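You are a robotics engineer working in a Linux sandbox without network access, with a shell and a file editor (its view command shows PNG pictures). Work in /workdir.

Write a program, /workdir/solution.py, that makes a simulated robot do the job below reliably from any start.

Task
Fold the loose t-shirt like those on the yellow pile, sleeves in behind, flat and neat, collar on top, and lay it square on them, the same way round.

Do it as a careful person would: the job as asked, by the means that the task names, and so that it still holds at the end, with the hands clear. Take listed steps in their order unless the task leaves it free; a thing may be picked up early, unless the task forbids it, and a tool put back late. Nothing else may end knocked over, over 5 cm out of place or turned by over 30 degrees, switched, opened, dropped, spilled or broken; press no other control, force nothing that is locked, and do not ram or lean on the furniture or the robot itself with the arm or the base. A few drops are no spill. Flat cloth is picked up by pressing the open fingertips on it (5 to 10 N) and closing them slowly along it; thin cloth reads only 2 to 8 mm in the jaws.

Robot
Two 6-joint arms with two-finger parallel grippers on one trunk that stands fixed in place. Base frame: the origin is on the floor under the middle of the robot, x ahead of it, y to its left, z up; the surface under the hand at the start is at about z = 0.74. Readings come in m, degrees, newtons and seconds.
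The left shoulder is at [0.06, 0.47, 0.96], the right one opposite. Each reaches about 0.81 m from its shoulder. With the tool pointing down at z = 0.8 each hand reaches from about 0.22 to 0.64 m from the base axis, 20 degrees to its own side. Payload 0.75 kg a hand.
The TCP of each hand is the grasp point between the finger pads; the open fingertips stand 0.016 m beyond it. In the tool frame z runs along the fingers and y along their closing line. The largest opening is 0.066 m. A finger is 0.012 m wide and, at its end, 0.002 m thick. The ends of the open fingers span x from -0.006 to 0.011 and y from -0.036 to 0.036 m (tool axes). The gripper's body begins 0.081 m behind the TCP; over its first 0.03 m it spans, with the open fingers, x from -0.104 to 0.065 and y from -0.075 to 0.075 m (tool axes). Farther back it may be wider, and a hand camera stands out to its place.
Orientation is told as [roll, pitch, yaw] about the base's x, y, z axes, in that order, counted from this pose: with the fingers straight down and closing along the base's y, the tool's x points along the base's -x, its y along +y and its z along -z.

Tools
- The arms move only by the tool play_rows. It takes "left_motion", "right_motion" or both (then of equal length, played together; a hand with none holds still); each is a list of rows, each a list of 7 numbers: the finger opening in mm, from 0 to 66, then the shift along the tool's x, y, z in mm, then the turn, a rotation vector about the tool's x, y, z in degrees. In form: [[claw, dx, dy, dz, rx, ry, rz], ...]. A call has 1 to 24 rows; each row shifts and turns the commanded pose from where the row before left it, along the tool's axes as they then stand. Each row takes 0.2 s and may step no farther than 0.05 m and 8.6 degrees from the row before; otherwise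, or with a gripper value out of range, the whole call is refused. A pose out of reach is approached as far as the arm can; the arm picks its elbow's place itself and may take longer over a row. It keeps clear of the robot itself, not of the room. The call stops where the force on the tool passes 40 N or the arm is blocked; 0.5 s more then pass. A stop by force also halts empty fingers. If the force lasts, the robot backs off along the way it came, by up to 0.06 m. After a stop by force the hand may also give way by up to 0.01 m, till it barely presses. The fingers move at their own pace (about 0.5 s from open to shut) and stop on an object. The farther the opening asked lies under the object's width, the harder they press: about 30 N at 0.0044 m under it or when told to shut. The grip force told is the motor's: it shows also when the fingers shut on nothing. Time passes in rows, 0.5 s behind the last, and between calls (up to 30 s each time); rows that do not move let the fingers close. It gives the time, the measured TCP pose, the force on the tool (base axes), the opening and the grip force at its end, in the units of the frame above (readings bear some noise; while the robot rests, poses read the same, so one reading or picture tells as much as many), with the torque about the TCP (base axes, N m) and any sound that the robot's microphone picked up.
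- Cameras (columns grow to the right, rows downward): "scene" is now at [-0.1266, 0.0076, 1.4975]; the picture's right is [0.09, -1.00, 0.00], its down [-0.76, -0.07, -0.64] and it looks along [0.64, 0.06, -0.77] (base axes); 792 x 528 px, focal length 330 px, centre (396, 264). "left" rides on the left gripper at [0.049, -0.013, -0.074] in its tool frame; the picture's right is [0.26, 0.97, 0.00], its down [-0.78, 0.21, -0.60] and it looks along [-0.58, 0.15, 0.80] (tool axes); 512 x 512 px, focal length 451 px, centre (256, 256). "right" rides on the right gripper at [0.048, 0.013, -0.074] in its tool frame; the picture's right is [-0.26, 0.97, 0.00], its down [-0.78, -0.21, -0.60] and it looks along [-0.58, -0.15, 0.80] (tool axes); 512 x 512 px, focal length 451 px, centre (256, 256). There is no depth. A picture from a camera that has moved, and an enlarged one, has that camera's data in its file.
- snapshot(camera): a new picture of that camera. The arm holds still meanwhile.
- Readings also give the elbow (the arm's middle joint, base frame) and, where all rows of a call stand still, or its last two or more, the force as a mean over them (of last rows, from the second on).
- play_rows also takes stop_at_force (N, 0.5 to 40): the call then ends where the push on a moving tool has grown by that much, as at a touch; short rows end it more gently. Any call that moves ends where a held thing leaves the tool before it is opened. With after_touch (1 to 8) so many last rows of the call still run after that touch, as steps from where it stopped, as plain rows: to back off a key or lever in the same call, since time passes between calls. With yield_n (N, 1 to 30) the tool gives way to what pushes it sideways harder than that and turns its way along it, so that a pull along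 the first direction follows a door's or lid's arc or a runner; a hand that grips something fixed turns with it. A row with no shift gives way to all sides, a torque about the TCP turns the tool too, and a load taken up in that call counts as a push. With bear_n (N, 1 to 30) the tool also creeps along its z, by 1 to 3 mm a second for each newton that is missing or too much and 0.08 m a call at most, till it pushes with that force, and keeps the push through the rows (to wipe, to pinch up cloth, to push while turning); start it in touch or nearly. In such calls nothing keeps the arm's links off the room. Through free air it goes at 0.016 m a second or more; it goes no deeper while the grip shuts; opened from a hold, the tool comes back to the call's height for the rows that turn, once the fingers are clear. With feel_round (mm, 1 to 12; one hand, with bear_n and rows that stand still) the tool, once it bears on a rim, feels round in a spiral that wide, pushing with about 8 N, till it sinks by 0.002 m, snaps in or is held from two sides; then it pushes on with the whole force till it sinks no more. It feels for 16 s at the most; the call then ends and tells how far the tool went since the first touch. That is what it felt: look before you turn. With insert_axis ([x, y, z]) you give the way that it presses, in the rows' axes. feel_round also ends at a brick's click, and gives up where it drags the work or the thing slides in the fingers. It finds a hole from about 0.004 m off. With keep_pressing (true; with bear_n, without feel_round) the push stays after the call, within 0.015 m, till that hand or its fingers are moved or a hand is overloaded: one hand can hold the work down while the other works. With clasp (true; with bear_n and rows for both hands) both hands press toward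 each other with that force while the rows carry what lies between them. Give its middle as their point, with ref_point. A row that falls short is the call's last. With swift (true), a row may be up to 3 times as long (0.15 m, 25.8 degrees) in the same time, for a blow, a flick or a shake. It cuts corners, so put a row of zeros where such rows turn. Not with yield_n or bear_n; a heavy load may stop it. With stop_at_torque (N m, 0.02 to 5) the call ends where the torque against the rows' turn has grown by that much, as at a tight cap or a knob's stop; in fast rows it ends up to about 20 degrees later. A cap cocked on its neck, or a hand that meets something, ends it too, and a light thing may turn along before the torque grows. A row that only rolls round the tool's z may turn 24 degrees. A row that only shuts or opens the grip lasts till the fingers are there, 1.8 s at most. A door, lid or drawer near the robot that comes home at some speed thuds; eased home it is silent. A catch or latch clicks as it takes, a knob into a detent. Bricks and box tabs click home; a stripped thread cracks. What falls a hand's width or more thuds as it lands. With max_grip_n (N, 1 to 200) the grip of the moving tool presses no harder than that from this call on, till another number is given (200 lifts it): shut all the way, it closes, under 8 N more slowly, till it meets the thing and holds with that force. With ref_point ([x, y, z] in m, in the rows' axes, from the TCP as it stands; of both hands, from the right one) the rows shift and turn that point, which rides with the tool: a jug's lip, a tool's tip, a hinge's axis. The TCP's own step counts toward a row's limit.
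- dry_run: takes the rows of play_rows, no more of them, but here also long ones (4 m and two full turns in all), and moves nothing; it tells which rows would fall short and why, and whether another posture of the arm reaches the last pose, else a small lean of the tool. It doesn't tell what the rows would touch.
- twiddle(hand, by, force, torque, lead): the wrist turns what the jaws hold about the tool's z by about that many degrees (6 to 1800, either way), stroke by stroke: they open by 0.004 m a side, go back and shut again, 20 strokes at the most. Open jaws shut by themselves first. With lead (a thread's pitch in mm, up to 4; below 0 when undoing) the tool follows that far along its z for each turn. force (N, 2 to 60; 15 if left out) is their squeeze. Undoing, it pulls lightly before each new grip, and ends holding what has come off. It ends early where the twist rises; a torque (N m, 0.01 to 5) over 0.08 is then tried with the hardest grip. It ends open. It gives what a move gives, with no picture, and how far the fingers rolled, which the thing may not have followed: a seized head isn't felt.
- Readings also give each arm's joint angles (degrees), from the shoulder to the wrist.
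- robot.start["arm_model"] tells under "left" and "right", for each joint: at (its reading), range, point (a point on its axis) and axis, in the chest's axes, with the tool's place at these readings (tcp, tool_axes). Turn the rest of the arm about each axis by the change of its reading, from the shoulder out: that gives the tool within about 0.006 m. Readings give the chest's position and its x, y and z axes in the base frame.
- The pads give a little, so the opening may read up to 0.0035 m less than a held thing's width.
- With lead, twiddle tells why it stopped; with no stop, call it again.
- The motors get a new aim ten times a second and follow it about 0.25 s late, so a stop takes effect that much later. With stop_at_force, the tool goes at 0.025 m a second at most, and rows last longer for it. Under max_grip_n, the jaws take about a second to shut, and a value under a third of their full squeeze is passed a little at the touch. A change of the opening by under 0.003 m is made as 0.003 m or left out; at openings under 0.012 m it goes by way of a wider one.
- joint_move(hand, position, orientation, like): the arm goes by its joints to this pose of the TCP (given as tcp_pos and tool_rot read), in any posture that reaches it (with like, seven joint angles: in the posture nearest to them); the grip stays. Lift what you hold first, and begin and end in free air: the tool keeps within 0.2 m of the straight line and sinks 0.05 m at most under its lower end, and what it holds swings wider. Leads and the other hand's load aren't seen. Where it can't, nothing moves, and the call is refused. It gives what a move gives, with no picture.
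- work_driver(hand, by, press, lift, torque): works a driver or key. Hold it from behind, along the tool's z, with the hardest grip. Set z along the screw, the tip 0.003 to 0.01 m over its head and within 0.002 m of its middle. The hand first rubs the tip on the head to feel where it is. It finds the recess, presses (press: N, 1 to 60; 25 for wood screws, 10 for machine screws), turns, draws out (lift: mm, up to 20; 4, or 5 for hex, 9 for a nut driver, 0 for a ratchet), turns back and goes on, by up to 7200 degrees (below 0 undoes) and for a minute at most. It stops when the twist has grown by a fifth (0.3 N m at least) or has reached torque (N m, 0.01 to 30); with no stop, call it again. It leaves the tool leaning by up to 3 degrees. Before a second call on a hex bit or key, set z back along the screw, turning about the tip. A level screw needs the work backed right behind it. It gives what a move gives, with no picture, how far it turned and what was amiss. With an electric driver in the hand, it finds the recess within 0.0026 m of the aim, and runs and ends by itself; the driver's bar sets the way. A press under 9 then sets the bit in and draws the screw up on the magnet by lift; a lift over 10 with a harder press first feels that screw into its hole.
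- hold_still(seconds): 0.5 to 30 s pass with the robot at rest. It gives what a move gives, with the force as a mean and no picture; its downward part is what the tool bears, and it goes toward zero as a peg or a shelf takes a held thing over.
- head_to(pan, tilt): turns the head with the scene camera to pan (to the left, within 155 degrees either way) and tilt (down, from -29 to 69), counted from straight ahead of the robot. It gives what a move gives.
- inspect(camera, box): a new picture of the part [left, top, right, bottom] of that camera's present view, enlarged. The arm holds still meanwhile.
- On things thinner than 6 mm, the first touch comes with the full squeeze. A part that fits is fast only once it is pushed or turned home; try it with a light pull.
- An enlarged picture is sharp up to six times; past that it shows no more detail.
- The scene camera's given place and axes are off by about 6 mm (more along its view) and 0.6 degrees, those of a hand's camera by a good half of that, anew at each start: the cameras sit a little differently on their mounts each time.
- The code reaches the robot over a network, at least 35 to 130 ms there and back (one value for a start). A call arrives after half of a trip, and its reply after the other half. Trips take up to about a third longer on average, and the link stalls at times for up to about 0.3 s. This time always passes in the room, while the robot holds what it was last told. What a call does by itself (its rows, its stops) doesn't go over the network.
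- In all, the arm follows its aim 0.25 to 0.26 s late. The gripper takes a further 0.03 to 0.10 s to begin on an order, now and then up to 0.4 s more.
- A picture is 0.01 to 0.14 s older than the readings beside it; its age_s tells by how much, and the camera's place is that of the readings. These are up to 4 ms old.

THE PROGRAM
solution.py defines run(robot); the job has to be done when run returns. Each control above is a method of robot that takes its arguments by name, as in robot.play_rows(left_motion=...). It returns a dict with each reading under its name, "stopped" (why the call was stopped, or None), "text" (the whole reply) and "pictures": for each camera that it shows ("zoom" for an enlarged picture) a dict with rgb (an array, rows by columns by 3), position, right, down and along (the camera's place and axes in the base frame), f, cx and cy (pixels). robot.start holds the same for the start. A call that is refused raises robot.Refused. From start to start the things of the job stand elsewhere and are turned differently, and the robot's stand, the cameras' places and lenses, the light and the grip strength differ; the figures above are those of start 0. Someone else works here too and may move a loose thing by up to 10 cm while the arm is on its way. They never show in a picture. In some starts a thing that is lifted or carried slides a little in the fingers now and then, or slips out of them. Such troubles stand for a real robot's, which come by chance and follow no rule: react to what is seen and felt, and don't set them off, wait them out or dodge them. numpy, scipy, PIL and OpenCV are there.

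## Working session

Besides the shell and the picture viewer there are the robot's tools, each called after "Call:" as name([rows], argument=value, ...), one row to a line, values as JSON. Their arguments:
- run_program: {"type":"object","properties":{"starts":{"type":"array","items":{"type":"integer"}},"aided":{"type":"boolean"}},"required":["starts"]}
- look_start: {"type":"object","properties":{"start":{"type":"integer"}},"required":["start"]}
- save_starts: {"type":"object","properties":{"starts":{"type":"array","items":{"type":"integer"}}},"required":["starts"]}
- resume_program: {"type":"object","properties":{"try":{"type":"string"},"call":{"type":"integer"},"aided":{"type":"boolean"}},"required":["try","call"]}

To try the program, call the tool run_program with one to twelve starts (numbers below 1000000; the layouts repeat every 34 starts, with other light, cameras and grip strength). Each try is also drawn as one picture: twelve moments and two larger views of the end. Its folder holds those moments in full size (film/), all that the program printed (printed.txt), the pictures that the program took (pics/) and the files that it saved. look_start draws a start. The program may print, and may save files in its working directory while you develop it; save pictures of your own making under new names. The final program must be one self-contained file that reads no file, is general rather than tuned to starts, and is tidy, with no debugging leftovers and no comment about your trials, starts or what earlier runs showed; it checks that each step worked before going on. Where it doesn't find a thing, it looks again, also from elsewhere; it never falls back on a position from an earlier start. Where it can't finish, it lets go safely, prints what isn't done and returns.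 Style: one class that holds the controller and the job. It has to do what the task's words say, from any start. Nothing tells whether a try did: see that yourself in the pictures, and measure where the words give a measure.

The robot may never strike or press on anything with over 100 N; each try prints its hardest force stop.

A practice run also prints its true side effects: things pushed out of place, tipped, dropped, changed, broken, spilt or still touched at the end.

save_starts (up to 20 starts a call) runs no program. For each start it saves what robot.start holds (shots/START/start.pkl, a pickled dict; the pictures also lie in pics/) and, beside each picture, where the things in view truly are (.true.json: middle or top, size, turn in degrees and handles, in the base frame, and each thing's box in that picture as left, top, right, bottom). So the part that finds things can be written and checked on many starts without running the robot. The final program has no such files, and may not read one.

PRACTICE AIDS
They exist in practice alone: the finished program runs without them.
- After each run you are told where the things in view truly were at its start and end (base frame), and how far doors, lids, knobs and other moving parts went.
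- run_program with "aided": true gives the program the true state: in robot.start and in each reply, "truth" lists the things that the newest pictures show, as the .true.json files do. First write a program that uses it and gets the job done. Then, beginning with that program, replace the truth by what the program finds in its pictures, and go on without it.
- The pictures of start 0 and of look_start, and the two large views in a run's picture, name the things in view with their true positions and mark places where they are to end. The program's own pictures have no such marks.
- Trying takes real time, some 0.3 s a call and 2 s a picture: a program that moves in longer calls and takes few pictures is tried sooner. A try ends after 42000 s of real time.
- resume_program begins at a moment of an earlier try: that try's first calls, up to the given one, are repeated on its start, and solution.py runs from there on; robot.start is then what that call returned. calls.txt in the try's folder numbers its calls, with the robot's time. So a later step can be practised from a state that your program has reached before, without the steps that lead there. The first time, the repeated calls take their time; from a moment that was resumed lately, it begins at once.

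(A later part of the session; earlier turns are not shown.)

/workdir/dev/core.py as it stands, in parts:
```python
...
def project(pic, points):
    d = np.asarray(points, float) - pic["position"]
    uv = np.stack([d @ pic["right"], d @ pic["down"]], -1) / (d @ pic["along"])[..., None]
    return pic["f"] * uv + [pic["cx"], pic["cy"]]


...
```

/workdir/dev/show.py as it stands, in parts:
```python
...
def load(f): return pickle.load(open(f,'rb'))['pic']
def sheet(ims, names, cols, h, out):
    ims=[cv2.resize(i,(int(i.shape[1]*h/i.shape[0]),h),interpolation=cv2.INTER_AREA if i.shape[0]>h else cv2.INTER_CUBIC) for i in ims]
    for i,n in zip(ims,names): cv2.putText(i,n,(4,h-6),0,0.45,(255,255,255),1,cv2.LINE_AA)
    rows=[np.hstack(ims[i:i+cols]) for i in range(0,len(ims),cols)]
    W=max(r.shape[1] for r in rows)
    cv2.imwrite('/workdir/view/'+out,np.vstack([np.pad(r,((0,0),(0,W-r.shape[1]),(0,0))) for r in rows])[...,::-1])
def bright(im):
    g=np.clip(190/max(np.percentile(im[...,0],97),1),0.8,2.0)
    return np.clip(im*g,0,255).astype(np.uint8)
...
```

Call:
run_program(starts=[0,1,2,3,4,5,6,7,8,9,10,11], aided=true)

```text
start 0: the program ran to its end; ended at 229 s after 111 calls; force stops 0; side effects: kid pile was pushed out of place; picture: runs/009_start0/film.png
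truly, at the start (base frame, m): loose t-shirt middle [0.479, 0.049, 0.742], its own corners (two of the hem, then the upper outer ends) [[0.263, -0.138, 0.742], [0.234, 0.194, 0.742], [0.572, 0.31, 0.743], [0.616, -0.193, 0.743]], the middle of its top edge [0.681, 0.066, 0.742], 100% lying open; folded t-shirt middle [0.484, 0.467, 0.792], turned -77.0 degrees; folded t-shirt middle [0.49, 0.464, 0.771], turned -76.0 degrees
truly, at the end (base frame, m): loose t-shirt middle [0.418, 0.438, 0.815], its own corners (two of the hem, then the upper outer ends) [[0.501, 0.468, 0.817], [0.498, 0.433, 0.813], [0.478, 0.399, 0.812], [0.41, 0.53, 0.814]], the middle of its top edge [0.517, 0.474, 0.807], 27% lying open; folded t-shirt middle [0.406, 0.434, 0.792], turned -77.0 degrees; folded t-shirt middle [0.438, 0.441, 0.771], turned -77.0 degrees; watch strap box middle [0.328, -0.442, 0.748], turned -86.0 degrees; folded t-shirt middle [0.44, 0.443, 0.75], turned -78.0 degrees; earphone box middle [0.428, -0.442, 0.748], turned -95.0 degrees; kraft mailer left inner wall middle [0.343, -0.587, 0.741], turned to 0.0 degrees (shut 90.0, open 0.0); kraft mailer left wall top middle [0.343, -0.618, 0.741], turned to 0.0 degrees (shut 90.0, open 0.0)
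truly, parts that move: kraft mailer left inner wall turns from 90 (shut) to 0 (open) degrees: 0 at the start, 0 to 0 on the way, 0 at the end; kraft mailer left wall top turns from 90 (shut) to 0 (open) degrees: 0 at the start, 0 to 0 on the way, 0 at the end

start 1: the program ran to its end; ended at 226 s after 106 calls; force stops 0; side effects: none; picture: runs/009_start1/film.png
truly, at the start (base frame, m): loose t-shirt middle [0.479, 0.049, 0.742], its own corners (two of the hem, then the upper outer ends) [[0.263, -0.138, 0.742], [0.234, 0.194, 0.742], [0.572, 0.31, 0.743], [0.616, -0.193, 0.743]], the middle of its top edge [0.681, 0.066, 0.742], 100% lying open; folded t-shirt middle [0.481, 0.433, 0.792], turned -86.0 degrees; folded t-shirt middle [0.487, 0.43, 0.771], turned -85.0 degrees; watch strap box middle [0.328, -0.442, 0.748], turned -86.0 degrees; earphone box middle [0.428, -0.442, 0.748], turned -95.0 degrees; folded t-shirt middle [0.493, 0.434, 0.75], turned -88.0 degrees
truly, at the end (base frame, m): loose t-shirt middle [0.433, 0.41, 0.815], its own corners (two of the hem, then the upper outer ends) [[0.505, 0.426, 0.811], [0.51, 0.389, 0.81], [0.484, 0.363, 0.811], [0.471, 0.494, 0.817]], the middle of its top edge [0.533, 0.427, 0.796], 28% lying open; folded t-shirt middle [0.416, 0.412, 0.792], turned -85.0 degrees; watch strap box middle [0.328, -0.442, 0.748], turned -86.0 degrees; folded t-shirt middle [0.451, 0.414, 0.771], turned -84.0 degrees; earphone box middle [0.428, -0.442, 0.748], turned -95.0 degrees; folded t-shirt middle [0.456, 0.415, 0.75], turned -86.0 degrees; kraft mailer left inner wall middle [0.343, -0.587, 0.741], turned to 0.0 degrees (shut 90.0, open 0.0); kraft mailer left wall top middle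 [0.343, -0.618, 0.741], turned to 0.0 degrees (shut 90.0, open 0.0)
truly, parts that move: kraft mailer left inner wall turns from 90 (shut) to 0 (open) degrees: 0 at the start, 0 to 0 on the way, 0 at the end; kraft mailer left wall top turns from 90 (shut) to 0 (open) degrees: 0 at the start, 0 to 0 on the way, 0 at the end

start 2: the program ran to its end; ended at 211 s after 106 calls; force stops 0; side effects: kid pile was pushed out of place; picture: runs/009_start2/film.png
truly, at the start (base frame, m): loose t-shirt middle [0.479, 0.049, 0.742], its own corners (two of the hem, then the upper outer ends) [[0.263, -0.138, 0.742], [0.234, 0.194, 0.742], [0.572, 0.31, 0.743], [0.616, -0.193, 0.743]], the middle of its top edge [0.681, 0.066, 0.742], 100% lying open; folded t-shirt middle [0.478, 0.44, 0.792], turned -89.0 degrees; folded t-shirt middle [0.485, 0.434, 0.771], turned -88.0 degrees; watch strap box middle [0.328, -0.442, 0.748], turned -86.0 degrees; earphone box middle [0.428, -0.442, 0.748], turned -95.0 degrees; folded t-shirt middle [0.487, 0.438, 0.75], turned -91.0 degrees
truly, at the end (base frame, m): loose t-shirt middle [0.455, 0.473, 0.81], its own corners (two of the hem, then the upper outer ends) [[0.525, 0.488, 0.791], [0.521, 0.435, 0.805], [0.511, 0.473, 0.802], [0.513, 0.543, 0.8]], the middle of its top edge [0.538, 0.469, 0.77], 28% lying open; folded t-shirt middle [0.39, 0.47, 0.792], turned -88.0 degrees; folded t-shirt middle [0.419, 0.467, 0.771], turned -88.0 degrees; watch strap box middle [0.328, -0.442, 0.748], turned -86.0 degrees; folded t-shirt middle [0.429, 0.458, 0.75], turned -87.0 degrees; earphone box middle [0.428, -0.442, 0.748], turned -95.0 degrees; kraft mailer left inner wall middle [0.343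, -0.587, 0.741], turned to 0.0 degrees (shut 90.0, open 0.0); kraft mailer left wall top middle [0.343, -0.618, 0.741], turned to 0.0 degrees (shut 90.0, open 0.0)
truly, parts that move: kraft mailer left inner wall turns from 90 (shut) to 0 (open) degrees: 0 at the start, 0 to 0 on the way, 0 at the end; kraft mailer left wall top turns from 90 (shut) to 0 (open) degrees: 0 at the start, 0 to 0 on the way, 0 at the end

start 3: the program ran to its end; ended at 135 s after 84 calls; force stops 0; side effects: none; picture: runs/009_start3/film.png
truly, at the start (base frame, m): loose t-shirt middle [0.479, 0.049, 0.742], its own corners (two of the hem, then the upper outer ends) [[0.263, -0.138, 0.742], [0.234, 0.194, 0.742], [0.572, 0.31, 0.743], [0.616, -0.193, 0.743]], the middle of its top edge [0.681, 0.066, 0.742], 100% lying open; folded t-shirt middle [0.472, 0.479, 0.792], turned -103.0 degrees; folded t-shirt middle [0.473, 0.466, 0.771], turned -102.0 degrees
truly, at the end (base frame, m): loose t-shirt middle [0.437, -0.008, 0.747], its own corners (two of the hem, then the upper outer ends) [[0.653, 0.005, 0.752], [0.644, -0.027, 0.758], [0.308, 0.034, 0.748], [0.33, -0.041, 0.753]], the middle of its top edge [0.246, -0.009, 0.742], 51% lying open; watch strap box middle [0.328, -0.442, 0.748], turned -86.0 degrees; earphone box middle [0.428, -0.442, 0.748], turned -95.0 degrees
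truly, parts that move: kraft mailer left inner wall turns from 90 (shut) to 0 (open) degrees: 0 at the start, 0 to 0 on the way, 0 at the end; kraft mailer left wall top turns from 90 (shut) to 0 (open) degrees: 0 at the start, 0 to 0 on the way, 0 at the end

start 4: the program ran to its end; ended at 212 s after 121 calls; force stops 0; side effects: none; picture: runs/009_start4/film.png
truly, at the start (base frame, m): loose t-shirt middle [0.479, 0.049, 0.742], its own corners (two of the hem, then the upper outer ends) [[0.263, -0.138, 0.742], [0.234, 0.194, 0.742], [0.572, 0.31, 0.743], [0.616, -0.193, 0.743]], the middle of its top edge [0.681, 0.066, 0.742], 100% lying open; folded t-shirt middle [0.431, 0.459, 0.792], turned -110.0 degrees; folded t-shirt middle [0.431, 0.45, 0.771], turned -108.0 degrees; folded t-shirt middle [0.438, 0.456, 0.75], turned -111.0 degrees
truly, at the end (base frame, m): loose t-shirt middle [0.449, 0.444, 0.81], its own corners (two of the hem, then the upper outer ends) [[0.566, 0.492, 0.799], [0.518, 0.38, 0.807], [0.465, 0.426, 0.808], [0.488, 0.439, 0.807]], the middle of its top edge [0.539, 0.396, 0.795], 31% lying open; folded t-shirt middle [0.42, 0.476, 0.792], turned -112.0 degrees; folded t-shirt middle [0.437, 0.458, 0.771], turned -110.0 degrees; watch strap box middle [0.328, -0.442, 0.748], turned -86.0 degrees; folded t-shirt middle [0.442, 0.46, 0.75], turned -112.0 degrees; earphone box middle [0.428, -0.442, 0.748], turned -95.0 degrees; kraft mailer left inner wall middle [0.343, -0.587, 0.741], turned to 0.0 degrees (shut 90.0, open 0.0); kraft mailer left wall top middle [0.343, -0.618, 0.741], turned to 0.0 degrees (shut 90.0, open 0.0)
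truly, parts that move: kraft mailer left inner wall turns from 90 (shut) to 0 (open) degrees: 0 at the start, 0 to 0 on the way, 0 at the end; kraft mailer left wall top turns from 90 (shut) to 0 (open) degrees: 0 at the start, 0 to 0 on the way, 0 at the end

start 5: the program ran to its end; ended at 128 s after 98 calls; force stops 0; side effects: none; picture: runs/009_start5/film.png
truly, at the start (base frame, m): loose t-shirt middle [0.479, 0.049, 0.742], its own corners (two of the hem, then the upper outer ends) [[0.263, -0.138, 0.742], [0.234, 0.194, 0.742], [0.572, 0.31, 0.743], [0.616, -0.193, 0.743]], the middle of its top edge [0.681, 0.066, 0.742], 100% lying open; watch strap box middle [0.328, -0.442, 0.748], turned -86.0 degrees; folded t-shirt middle [0.441, 0.445, 0.792], turned -90.0 degrees; earphone box middle [0.428, -0.442, 0.748], turned -95.0 degrees; folded t-shirt middle [0.448, 0.439, 0.771], turned -89.0 degrees
truly, at the end (base frame, m): loose t-shirt middle [0.463, -0.038, 0.747], its own corners (two of the hem, then the upper outer ends) [[0.674, -0.058, 0.753], [0.661, -0.127, 0.757], [0.366, 0.022, 0.753], [0.358, -0.057, 0.756]], the middle of its top edge [0.27, 0.003, 0.742], 54% lying open; folded t-shirt middle [0.448, 0.439, 0.771], turned -89.0 degrees; folded t-shirt middle [0.441, 0.445, 0.792], turned -90.0 degrees; watch strap box middle [0.328, -0.442, 0.748], turned -86.0 degrees; folded t-shirt middle [0.451, 0.443, 0.75], turned -91.0 degrees; earphone box middle [0.428, -0.442, 0.748], turned -95.0 degrees
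truly, parts that move: kraft mailer left inner wall turns from 90 (shut) to 0 (open) degrees: 0 at the start, 0 to 0 on the way, 0 at the end; kraft mailer left wall top turns from 90 (shut) to 0 (open) degrees: 0 at the start, 0 to 0 on the way, 0 at the end

start 6: the program ran to its end; ended at 190 s after 106 calls; force stops 0; side effects: kid pile was pushed out of place; picture: runs/009_start6/film.png
truly, at the start (base frame, m): loose t-shirt middle [0.479, 0.049, 0.742], its own corners (two of the hem, then the upper outer ends) [[0.263, -0.138, 0.742], [0.234, 0.194, 0.742], [0.572, 0.31, 0.743], [0.616, -0.193, 0.743]], the middle of its top edge [0.681, 0.066, 0.742], 100% lying open; folded t-shirt middle [0.506, 0.451, 0.792], turned -89.0 degrees; folded t-shirt middle [0.513, 0.446, 0.771], turned -88.0 degrees; folded t-shirt middle [0.516, 0.45, 0.75], turned -90.0 degrees; watch strap box middle [0.328, -0.442, 0.748], turned -86.0 degrees; earphone box middle [0.428, -0.442, 0.748], turned -95.0 degrees
truly, at the end (base frame, m): loose t-shirt middle [0.405, 0.458, 0.815], its own corners (two of the hem, then the upper outer ends) [[0.491, 0.477, 0.811], [0.484, 0.437, 0.814], [0.46, 0.419, 0.811], [0.411, 0.545, 0.814]], the middle of its top edge [0.509, 0.457, 0.808], 27% lying open; folded t-shirt middle [0.39, 0.457, 0.792], turned -88.0 degrees; folded t-shirt middle [0.422, 0.454, 0.771], turned -88.0 degrees; folded t-shirt middle [0.424, 0.452, 0.75], turned -90.0 degrees; watch strap box middle [0.328, -0.442, 0.748], turned -86.0 degrees; earphone box middle [0.428, -0.442, 0.748], turned -95.0 degrees; kraft mailer left inner wall middle [0.343, -0.587, 0.741], turned to 0.0 degrees (shut 90.0, open 0.0);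 kraft mailer left wall top middle [0.343, -0.618, 0.741], turned to 0.0 degrees (shut 90.0, open 0.0)
truly, parts that move: kraft mailer left inner wall turns from 90 (shut) to 0 (open) degrees: 0 at the start, 0 to 0 on the way, 0 at the end; kraft mailer left wall top turns from 90 (shut) to 0 (open) degrees: 0 at the start, 0 to 0 on the way, 0 at the end

start 7: the program ran to its end; ended at 210 s after 111 calls; force stops 0; side effects: kid pile was pushed out of place; picture: runs/009_start7/film.png
truly, at the start (base frame, m): loose t-shirt middle [0.479, 0.049, 0.742], its own corners (two of the hem, then the upper outer ends) [[0.263, -0.137, 0.742], [0.234, 0.194, 0.742], [0.572, 0.31, 0.743], [0.616, -0.193, 0.743]], the middle of its top edge [0.681, 0.066, 0.742], 100% lying open; folded t-shirt middle [0.507, 0.448, 0.792], turned -90.0 degrees; folded t-shirt middle [0.513, 0.441, 0.771], turned -89.0 degrees; folded t-shirt middle [0.516, 0.445, 0.75], turned -92.0 degrees; earphone box middle [0.428, -0.442, 0.748], turned -95.0 degrees; watch strap box middle [0.328, -0.442, 0.748], turned -86.0 degrees
truly, at the end (base frame, m): loose t-shirt middle [0.426, 0.469, 0.815], its own corners (two of the hem, then the upper outer ends) [[0.494, 0.484, 0.811], [0.494, 0.455, 0.811], [0.477, 0.502, 0.815], [0.446, 0.547, 0.824]], the middle of its top edge [0.535, 0.473, 0.79], 27% lying open; folded t-shirt middle [0.412, 0.461, 0.792], turned -85.0 degrees; folded t-shirt middle [0.437, 0.461, 0.771], turned -85.0 degrees; watch strap box middle [0.328, -0.442, 0.748], turned -86.0 degrees; folded t-shirt middle [0.442, 0.455, 0.75], turned -86.0 degrees; earphone box middle [0.428, -0.442, 0.748], turned -95.0 degrees;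 kraft mailer left inner wall middle [0.343, -0.587, 0.741], turned to 0.0 degrees (shut 90.0, open 0.0); kraft mailer left wall top middle [0.343, -0.618, 0.741], turned to 0.0 degrees (shut 90.0, open 0.0)
truly, parts that move: kraft mailer left inner wall turns from 90 (shut) to 0 (open) degrees: 0 at the start, 0 to 0 on the way, 0 at the end; kraft mailer left wall top turns from 90 (shut) to 0 (open) degrees: 0 at the start, 0 to 0 on the way, 0 at the end

start 8: the program ran to its end; ended at 210 s after 112 calls; force stops 0; side effects: kid pile was pushed out of place; picture: runs/009_start8/film.png
truly, at the start (base frame, m): loose t-shirt middle [0.479, 0.049, 0.742], its own corners (two of the hem, then the upper outer ends) [[0.263, -0.137, 0.742], [0.234, 0.194, 0.742], [0.572, 0.31, 0.743], [0.616, -0.193, 0.743]], the middle of its top edge [0.681, 0.066, 0.742], 100% lying open; folded t-shirt middle [0.478, 0.449, 0.792], turned -75.0 degrees; folded t-shirt middle [0.484, 0.445, 0.771], turned -74.0 degrees; folded t-shirt middle [0.488, 0.455, 0.75], turned -77.0 degrees; earphone box middle [0.428, -0.442, 0.748], turned -95.0 degrees; watch strap box middle [0.328, -0.442, 0.748], turned -86.0 degrees
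truly, at the end (base frame, m): loose t-shirt middle [0.582, 0.414, 0.812], its own corners (two of the hem, then the upper outer ends) [[0.646, 0.364, 0.809], [0.637, 0.334, 0.797], [0.598, 0.395, 0.809], [0.665, 0.409, 0.812]], the middle of its top edge [0.648, 0.345, 0.792], 29% lying open; watch strap box middle [0.328, -0.442, 0.748], turned -86.0 degrees; earphone box middle [0.428, -0.442, 0.748], turned -95.0 degrees; folded t-shirt middle [0.545, 0.439, 0.792], turned -133.0 degrees; folded t-shirt middle [0.553, 0.423, 0.771], turned -134.0 degrees; folded t-shirt middle [0.553, 0.411, 0.75], turned -135.0 degrees; kraft mailer left inner wall middle [0.343, -0.587, 0.741], turned to 0.0 degrees (shut 90.0, open 0.0)
truly, parts that move: kraft mailer left inner wall turns from 90 (shut) to 0 (open) degrees: 0 at the start, 0 to 0 on the way, 0 at the end; kraft mailer left wall top turns from 90 (shut) to 0 (open) degrees: 0 at the start, 0 to 0 on the way, 0 at the end

start 9: the program ran to its end; ended at 185 s after 113 calls; force stops 0; side effects: kid pile was pushed out of place; picture: runs/009_start9/film.png
truly, at the start (base frame, m): loose t-shirt middle [0.479, 0.049, 0.742], its own corners (two of the hem, then the upper outer ends) [[0.263, -0.138, 0.742], [0.234, 0.194, 0.742], [0.572, 0.31, 0.743], [0.616, -0.193, 0.743]], the middle of its top edge [0.681, 0.066, 0.742], 100% lying open; folded t-shirt middle [0.433, 0.446, 0.792], turned -80.0 degrees; folded t-shirt middle [0.44, 0.445, 0.771], turned -79.0 degrees; folded t-shirt middle [0.444, 0.452, 0.75], turned -81.0 degrees
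truly, at the end (base frame, m): loose t-shirt middle [0.547, -0.061, 0.751], its own corners (two of the hem, then the upper outer ends) [[0.673, 0.086, 0.746], [0.659, -0.104, 0.756], [0.493, -0.096, 0.745], [0.403, -0.015, 0.742]], the middle of its top edge [0.622, -0.126, 0.773], 41% lying open; folded t-shirt middle [0.364, 0.347, 0.792], turned -44.0 degrees; earphone box middle [0.428, -0.442, 0.748], turned -95.0 degrees; warning tape middle [0.813, -0.182, 0.764], turned -90.0 degrees; watch strap box middle [0.328, -0.442, 0.748], turned -86.0 degrees; warning tape middle [0.803, -0.297, 0.764], turned -90.0 degrees; folded t-shirt middle [0.428, 0.426, 0.771], turned -73.0 degrees; folded t-shirt middle [0.433, 0.436, 0.75], turned -76.0 degrees
truly, parts that move: kraft mailer left inner wall turns from 90 (shut) to 0 (open) degrees: 0 at the start, 0 to 0 on the way, 0 at the end; kraft mailer left wall top turns from 90 (shut) to 0 (open) degrees: 0 at the start, 0 to 0 on the way, 0 at the end

start 10: the program ran to its end; ended at 216 s after 126 calls; force stops 1, the hardest at 40 N; side effects: none; picture: runs/009_start10/film.png
truly, at the start (base frame, m): loose t-shirt middle [0.479, 0.049, 0.742], its own corners (two of the hem, then the upper outer ends) [[0.263, -0.138, 0.742], [0.234, 0.194, 0.742], [0.572, 0.31, 0.743], [0.616, -0.193, 0.743]], the middle of its top edge [0.681, 0.066, 0.742], 100% lying open; folded t-shirt middle [0.405, 0.447, 0.792], turned -65.0 degrees; folded t-shirt middle [0.411, 0.438, 0.771], turned -64.0 degrees; folded t-shirt middle [0.413, 0.447, 0.75], turned -67.0 degrees; watch strap box middle [0.328, -0.442, 0.748], turned -86.0 degrees
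truly, at the end (base frame, m): loose t-shirt middle [0.619, 0.06, 0.754], its own corners (two of the hem, then the upper outer ends) [[0.717, 0.038, 0.751], [0.682, -0.012, 0.756], [0.632, -0.024, 0.749], [0.612, 0.164, 0.758]], the middle of its top edge [0.72, 0.032, 0.753], 28% lying open; folded t-shirt middle [0.405, 0.447, 0.792], turned -65.0 degrees; folded t-shirt middle [0.411, 0.438, 0.771], turned -64.0 degrees; folded t-shirt middle [0.413, 0.447, 0.75], turned -67.0 degrees; watch strap box middle [0.328, -0.442, 0.748], turned -86.0 degrees; earphone box middle [0.428, -0.442, 0.748], turned -95.0 degrees; kraft mailer left inner wall middle [0.343, -0.587, 0.741], turned to 0.0 degrees (shut 90.0, open 0.0); kraft mailer left wall top middle [0.343, -0.618, 0.741], turned to 0.0 degrees (shut 90.0, open 0.0)
truly, parts that move: kraft mailer left inner wall turns from 90 (shut) to 0 (open) degrees: 0 at the start, 0 to 0 on the way, 0 at the end; kraft mailer left wall top turns from 90 (shut) to 0 (open) degrees: 0 at the start, 0 to 0 on the way, 0 at the end; kraft mailer left outer wall turns from 90 (shut) to 0 (open) degrees: -0 at the start, -0 to -0 on the way, -0 at the end; kraft mailer left front ear turns from 90 (shut) to 0 (open) degrees: -0 at the start, -0 to -0 on the way, -0 at the end; kraft mailer left back ear turns from 90 (shut) to 0 (open) degrees: 0 at the start, 0 to 0 on the way, 0 at the end; kraft mailer left lid wing turns from 90 (shut) to 0 (open) degrees: 0 at the start, 0 to 0 on the way, 0 at the end

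start 11: the program ran to its end; ended at 162 s after 106 calls; force stops 0; side effects: none; picture: runs/009_start11/film.png
truly, at the start (base frame, m): loose t-shirt middle [0.479, 0.049, 0.742], its own corners (two of the hem, then the upper outer ends) [[0.263, -0.137, 0.742], [0.234, 0.194, 0.742], [0.572, 0.31, 0.743], [0.616, -0.193, 0.743]], the middle of its top edge [0.681, 0.066, 0.742], 100% lying open; watch strap box middle [0.328, -0.442, 0.748], turned -86.0 degrees; earphone box middle [0.428, -0.442, 0.748], turned -95.0 degrees
truly, at the end (base frame, m): loose t-shirt middle [0.458, -0.035, 0.746], its own corners (two of the hem, then the upper outer ends) [[0.712, 0.033, 0.742], [0.646, -0.135, 0.754], [0.347, -0.022, 0.752], [0.394, 0.181, 0.747]], the middle of its top edge [0.278, -0.038, 0.755], 73% lying open; watch strap box middle [0.328, -0.442, 0.748], turned -86.0 degrees; folded t-shirt middle [0.472, 0.501, 0.771], turned -89.0 degrees; folded t-shirt middle [0.466, 0.507, 0.792], turned -90.0 degrees
truly, parts that move: kraft mailer left inner wall turns from 90 (shut) to 0 (open) degrees: 0 at the start, 0 to 0 on the way, 0 at the end; kraft mailer left wall top turns from 90 (shut) to 0 (open) degrees: 0 at the start, 0 to 0 on the way, 0 at the end
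```

```bash
cd /workdir/runs; for s in 0 1 2 3 4 5 6 7 8 9 10 11; do echo "--- $s"; grep -E '^(start|far|miss|print|push|no border|[A-Za-z.<>_]*Error|<run)|stopped|out of reach' 009_start$s/log.txt | sed -E 's/ l:\[.*g=[0-9.]+ +(stopped|\[)/ \1/' | cut -c1-150; done
```

```text
--- 0
start 0 0.2 0.003 (0.032, 0.008) (0.04, 0.05) (0.035, 0.045) (0.03, 0.038, 0.008, 0)
far 39 0.3279348405617284 drag 0.07676304840575698 length 0.3929995948717185
print [-14.7   3.8]
miss [0.616 0.011] [0.377 0.018] [-43.6  -2.6] open loop -30.0
miss [0.616 0.011] [0.334 0.013] [-0.051 -0.35 ] open loop 13.642553248256126
push right [0.059 0.214] -16.007140160320162 0.038143273530748784
push left [0.078 0.234] 21.99983166166018 0.014203299759884394
--- 1
start 1 0.17 0.003 (0.032, 0.02) (0.04, 0.05) (0.026, 0.036) (0.03, 0.038, 0.008, 0)
far 39 0.356468764173634 drag 0.05276164122792204 length 0.39477952715324327
print [-12.9  -1.8]
miss [ 0.626 -0.006] [0.395 0.014] [-45.6  -8.7] open loop -30.0
miss [ 0.626 -0.006] [0.348 0.008] [ 1.097 -1.958] open loop 15.617848867619577
push right [0.057 0.22 ] -10.6294808986855 0.03222356302503453
push left [0.057 0.208] 10.76563351236301 0.016321250362677356
--- 2
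start 2 0.2 0.008 (0.045, 0.012) (0.04, 0.05) (0.045, 0.055) (0.03, 0.038, 0.008, 0)
far 37 0.32647684334290905 drag 0.08426660226111299 length 0.39777406348860084
print [-8.  -0.4]
  #86 n=12 stopped in row 9 (left hand): the held thing left the tool; the commanded pose is now the measured one ['stopped in row 9 (left hand): the 
miss [0.623 0.011] [0.382 0.013] [-43.2  -2.2] open loop -30.0
miss [0.623 0.011] [0.342 0.006] [-2.886  0.754] open loop 13.188798181779344
push right [0.065 0.223] -14.631344023121542 0.038427858020596464
push left [0.11  0.227] 8.150985836296641 0.038143266955629744
--- 3
start 3 0.17 0.008 (0.032, 0.008) (0.04, 0.05) (0.026, 0.036) (0.024, 0.032, 0.008, 0)
  #61 n=11 stopped in row 10 (left hand): the held thing left the tool; the commanded pose is now the measured one ['stopped in row 10 (left hand): th
  #73 n=5 ["left hand out of reach, approached as far as the arm can: row 2 (row 2: the arm would meet the robot's body; short by 0.007 m and 0.0 degr
  #79 n=5 ["left hand out of reach, approached as far as the arm can: row 4 (row 4: the arm would meet the robot's body; short by 0.005 m and 0.0 degr
<run_path>.Unfinished: the fingers got no hold of the cloth
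--- 4
start 4 0.2 0.003 (0.032, 0.02) (0.05, 0.06) (0.045, 0.055) (0.024, 0.032, 0.008, 0)
  #76 n=13 stopped in row 6 (left hand): the held thing left the tool; the commanded pose is now the measured one ['stopped in row 6 (left hand): the 
far 38 0.33032754616008453 drag 0.07052993867916113 length 0.3820559535512803
print [-10.2  -8.7]
miss [0.596 0.01 ] [0.343 0.067] [-29.1   4.8] open loop -30.0
miss [0.596 0.01 ] [0.314 0.08 ] [ 2.338 -1.722] open loop -0.9284974703484827
push right [0.006 0.137] 5.1495232131053115 -0.0022649093567661226
push left [0.018 0.247] -13.927715322926218 0.01669348649395798
--- 5
start 5 0.17 0.003 (0.045, 0.012) (0.05, 0.06) (0.035, 0.045) (0.024, 0.032, 0.008, 0)
  #64 n=5 ["right hand out of reach, approached as far as the arm can: row 3 (row 3: the arm would meet the robot's body; short by 0.008 m and 0.0 deg
  #73 n=5 ["right hand out of reach, approached as far as the arm can: row 4 (row 4: the arm would meet the robot's body; short by 0.008 m and 0.0 deg
  #82 n=5 ["right hand out of reach, approached as far as the arm can: row 4 (row 4: the arm would meet the robot's body; short by 0.004 m and 0.0 deg
  #91 n=5 ["right hand out of reach, approached as far as the arm can: row 4 (row 4: the arm would meet the robot's body; short by 0.005 m and 0.0 deg
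<run_path>.Unfinished: the fingers got no hold of the cloth
--- 6
start 6 0.2 0.008 (0.032, 0.008) (0.05, 0.06) (0.045, 0.055) (0.03, 0.038, 0.008, 18)
far 38 0.3260750784372013 drag 0.07562356578457363 length 0.38304156646457016
print [-14.9  -4.3]
no border left
miss [0.599 0.008] [0.355 0.009] [-40.6  -1.9] open loop -30.0
miss [0.599 0.008] [0.315 0.001] [ 0.088 -0.013] open loop 10.576818678097302
push right [0.081 0.217] -18.136677856896412 0.04899025488430657
push left [0.122 0.222] 5.042731599307217 0.04630736180438764
--- 7
start 7 0.17 0.008 (0.032, 0.02) (0.05, 0.06) (0.035, 0.045) (0.03, 0.038, 0.008, 18)
far 41 0.35429425156458777 drag 0.060651744519801876 length 0.3959208209211298
print [-1.065  0.905]
miss [0.64  0.012] [0.381 0.014] [-26.2  -4. ] open loop -30.0
miss [0.64  0.012] [0.355 0.009] [ 0.294 -0.388] open loop -3.8330343131557782
push right [0.065 0.216] -13.017143295642711 0.03824989767429518
push left [0.086 0.227] 5.972564570239271 0.030241458263231727
--- 8
start 8 0.2 0.003 (0.045, 0.012) (0.032, 0.042) (0.026, 0.036) (0.03, 0.038, 0.008, 18)
far 37 0.31977540613349886 drag 0.0790708970400123 length 0.38825153872075613
print [-13.4  -2.3]
  #92 n=8 stopped in row 7 (right hand): the held thing left the tool; the commanded pose is now the measured one ['stopped in row 7 (right hand): the
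miss [0.591 0.016] [0.359 0.021] [-50.1  -0.4] open loop -30.0
miss [0.591 0.016] [0.307 0.016] [ 2.057 -0.321] open loop 20.000000000000004
push right [0.069 0.205] -16.74042137020149 0.04495078077094592
push left [0.13  0.203] 21.779732531529945 0.04009068748175932
--- 9
start 9 0.17 0.003 (0.032, 0.008) (0.032, 0.042) (0.035, 0.045) (0.024, 0.032, 0.014, 18)
  #42 n=14 stopped in row 4 (left hand): the held thing left the tool; the commanded pose is now the measured one ['stopped in row 4 (left hand): the 
  #60 n=8 stopped in row 4 (left hand): the held thing left the tool; the commanded pose is now the measured one ['stopped in row 4 (left hand): the h
far 39 0.39520568791495303 drag 0.004864842257119695 length 0.3901813630589083
  #62 n=20 ['left hand out of reach, approached as far as the arm can: row 19 (row 19: joint 2 at its end (1 is at the shoulder); short by 0.01 m and 
  #64 n=14 ['left hand out of reach, approached as far as the arm can: row 3 (row 3: joint 2 at its end (1 is at the shoulder); short by 0.003 m and 7
  #65 n=14 ['left hand out of reach, approached as far as the arm can: row 1 (row 1: joint 6 at its end (1 is at the shoulder); short by 0.021 m and 3
print None
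<run_path>.Unfinished: the fingers got no hold of the cloth
--- 10
start 10 0.2 0.008 (0.032, 0.02) (0.032, 0.042) (0.026, 0.036) (0.024, 0.032, 0.014, 18)
far 40 0.3229502532854408 drag 0.09080184982368189 length 0.402991511427014
  #82 n=24 stopped in row 4 (left hand): the force on the tool passed its limit at 40 N (the readings are from after the stop); the commanded pose is 
print [-34.    3.9]
  #99 n=8 stopped in row 7 (left hand): the held thing left the tool; the commanded pose is now the measured one ['stopped in row 7 (left hand): the h
  #103 n=24 ['left hand out of reach, approached as far as the arm can: row 19 (row 19: joint 2 at its end (1 is at the shoulder); short by 0.016 m an
miss [0.604 0.003] [0.598 0.006] [-45.8  -3.5] open loop -30.0
miss [0.604 0.003] [0.56  0.006] [-7.6 -2.2] open loop 15.83973892074697
miss [0.604 0.003] [0.553 0.005] [-0.191 -1.398] open loop 23.41110991617555
push right [-0.124  0.206] -16.600324777785275 -0.041218279680934757
  #116 n=24 r:[ 0.691 -0.112  0.8  ] e=[  56 -102   49] F=[-11  -3   3] g=62.7  ['right hand out of reach, approached as far as the arm can: row 16 (r
push left [-0.209  0.38 ] 45.0 -0.06
  #121 n=24 ['left hand out of reach, approached as far as the arm can: row 13 (row 13: the arm is stretched; short by 0.037 m and 6.0 degrees)']
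  #122 n=24 ['left hand out of reach, approached as far as the arm can: row 15 (row 15: the arm is stretched; short by 0.014 m and 4.0 degrees)']
  #123 n=6 ['left hand out of reach, approached as far as the arm can: row 2 (row 2: the arm is stretched; short by 0.032 m and 0.0 degrees)']
--- 11
start 11 0.17 0.008 (0.045, 0.012) (0.032, 0.042) (0.045, 0.055) (0.024, 0.032, 0.014, 18)
  #60 n=14 stopped in row 6 (left hand): the held thing left the tool; the commanded pose is now the measured one ['stopped in row 6 (left hand): the 
  #72 n=5 ["right hand out of reach, approached as far as the arm can: row 2 (row 2: the arm would meet the robot's body; short by 0.009 m and 0.0 deg
  #99 n=5 ["right hand out of reach, approached as far as the arm can: row 3 (row 3: the arm can't take that pose from this posture; short by 0.01 m a
<run_path>.Unfinished: the fingers got no hold of the cloth
```

```bash
cd /workdir/dev; cat > rows.py <<'E'
"""rows.py run size starts(comma) name[:index]@x,y,z,r ...  : raw crops, one row a start"""
import glob,pickle,sys,numpy as np,cv2
from show import *
from core import project
run,size=sys.argv[1],int(sys.argv[2]); ims=[];names=[]; cols=len(sys.argv[4:])
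if sys.argv[-1].isdigit(): cols=int(sys.argv.pop())
for s in sys.argv[3].split(','):
    fs=sorted(glob.glob(f'/workdir/runs/{run}_start{s}/v*.pkl'),key=lambda f:int(f.split('/')[-1][1:].split('_')[0]))
    for a in sys.argv[4:]:
        n,_,c=a.partition('@'); n,_,i=n.partition(':')
        try: f=[f for f in fs if f.endswith('_'+n+'.pkl')][int(i or 0)]
        except IndexError: ims.append(np.zeros((50,50,3),np.uint8)); names.append(''); continue
        d=pickle.load(open(f,'rb')); p=d['pic']; im=p['rgb']
        if c:
            c=[float(x) for x in c.split(',')]
            if len(c)==1: c=[t for t in d['truth'] if 'loose' in t['name']][0]['centre']+c
            u,v=project(p,c[:3]).astype(int); r=int(c[3]*p['f']/np.linalg.norm(p['position']-c[:3])); im=np.pad(im,((r,r),(r,r),(0,0)))[v:v+2*r,u:u+2*r]
        ims.append(bright(im)); names.append(f"{s} {f.split('/')[-1][:-4]}")
sheet(ims,names,cols,size,'a.png')
E
python3 rows.py 009 300 0,1,2,4,6,7,8 aside@0.15 fetched:-1@0.48,0,0.77,0.27 over@0.46,0,0.82,0.22 laid:-1@0.35,0,0.82,0.2 stack@0.35,0,0.8,0.18 pushed:-1@0.18
```

```text
(no output)
```

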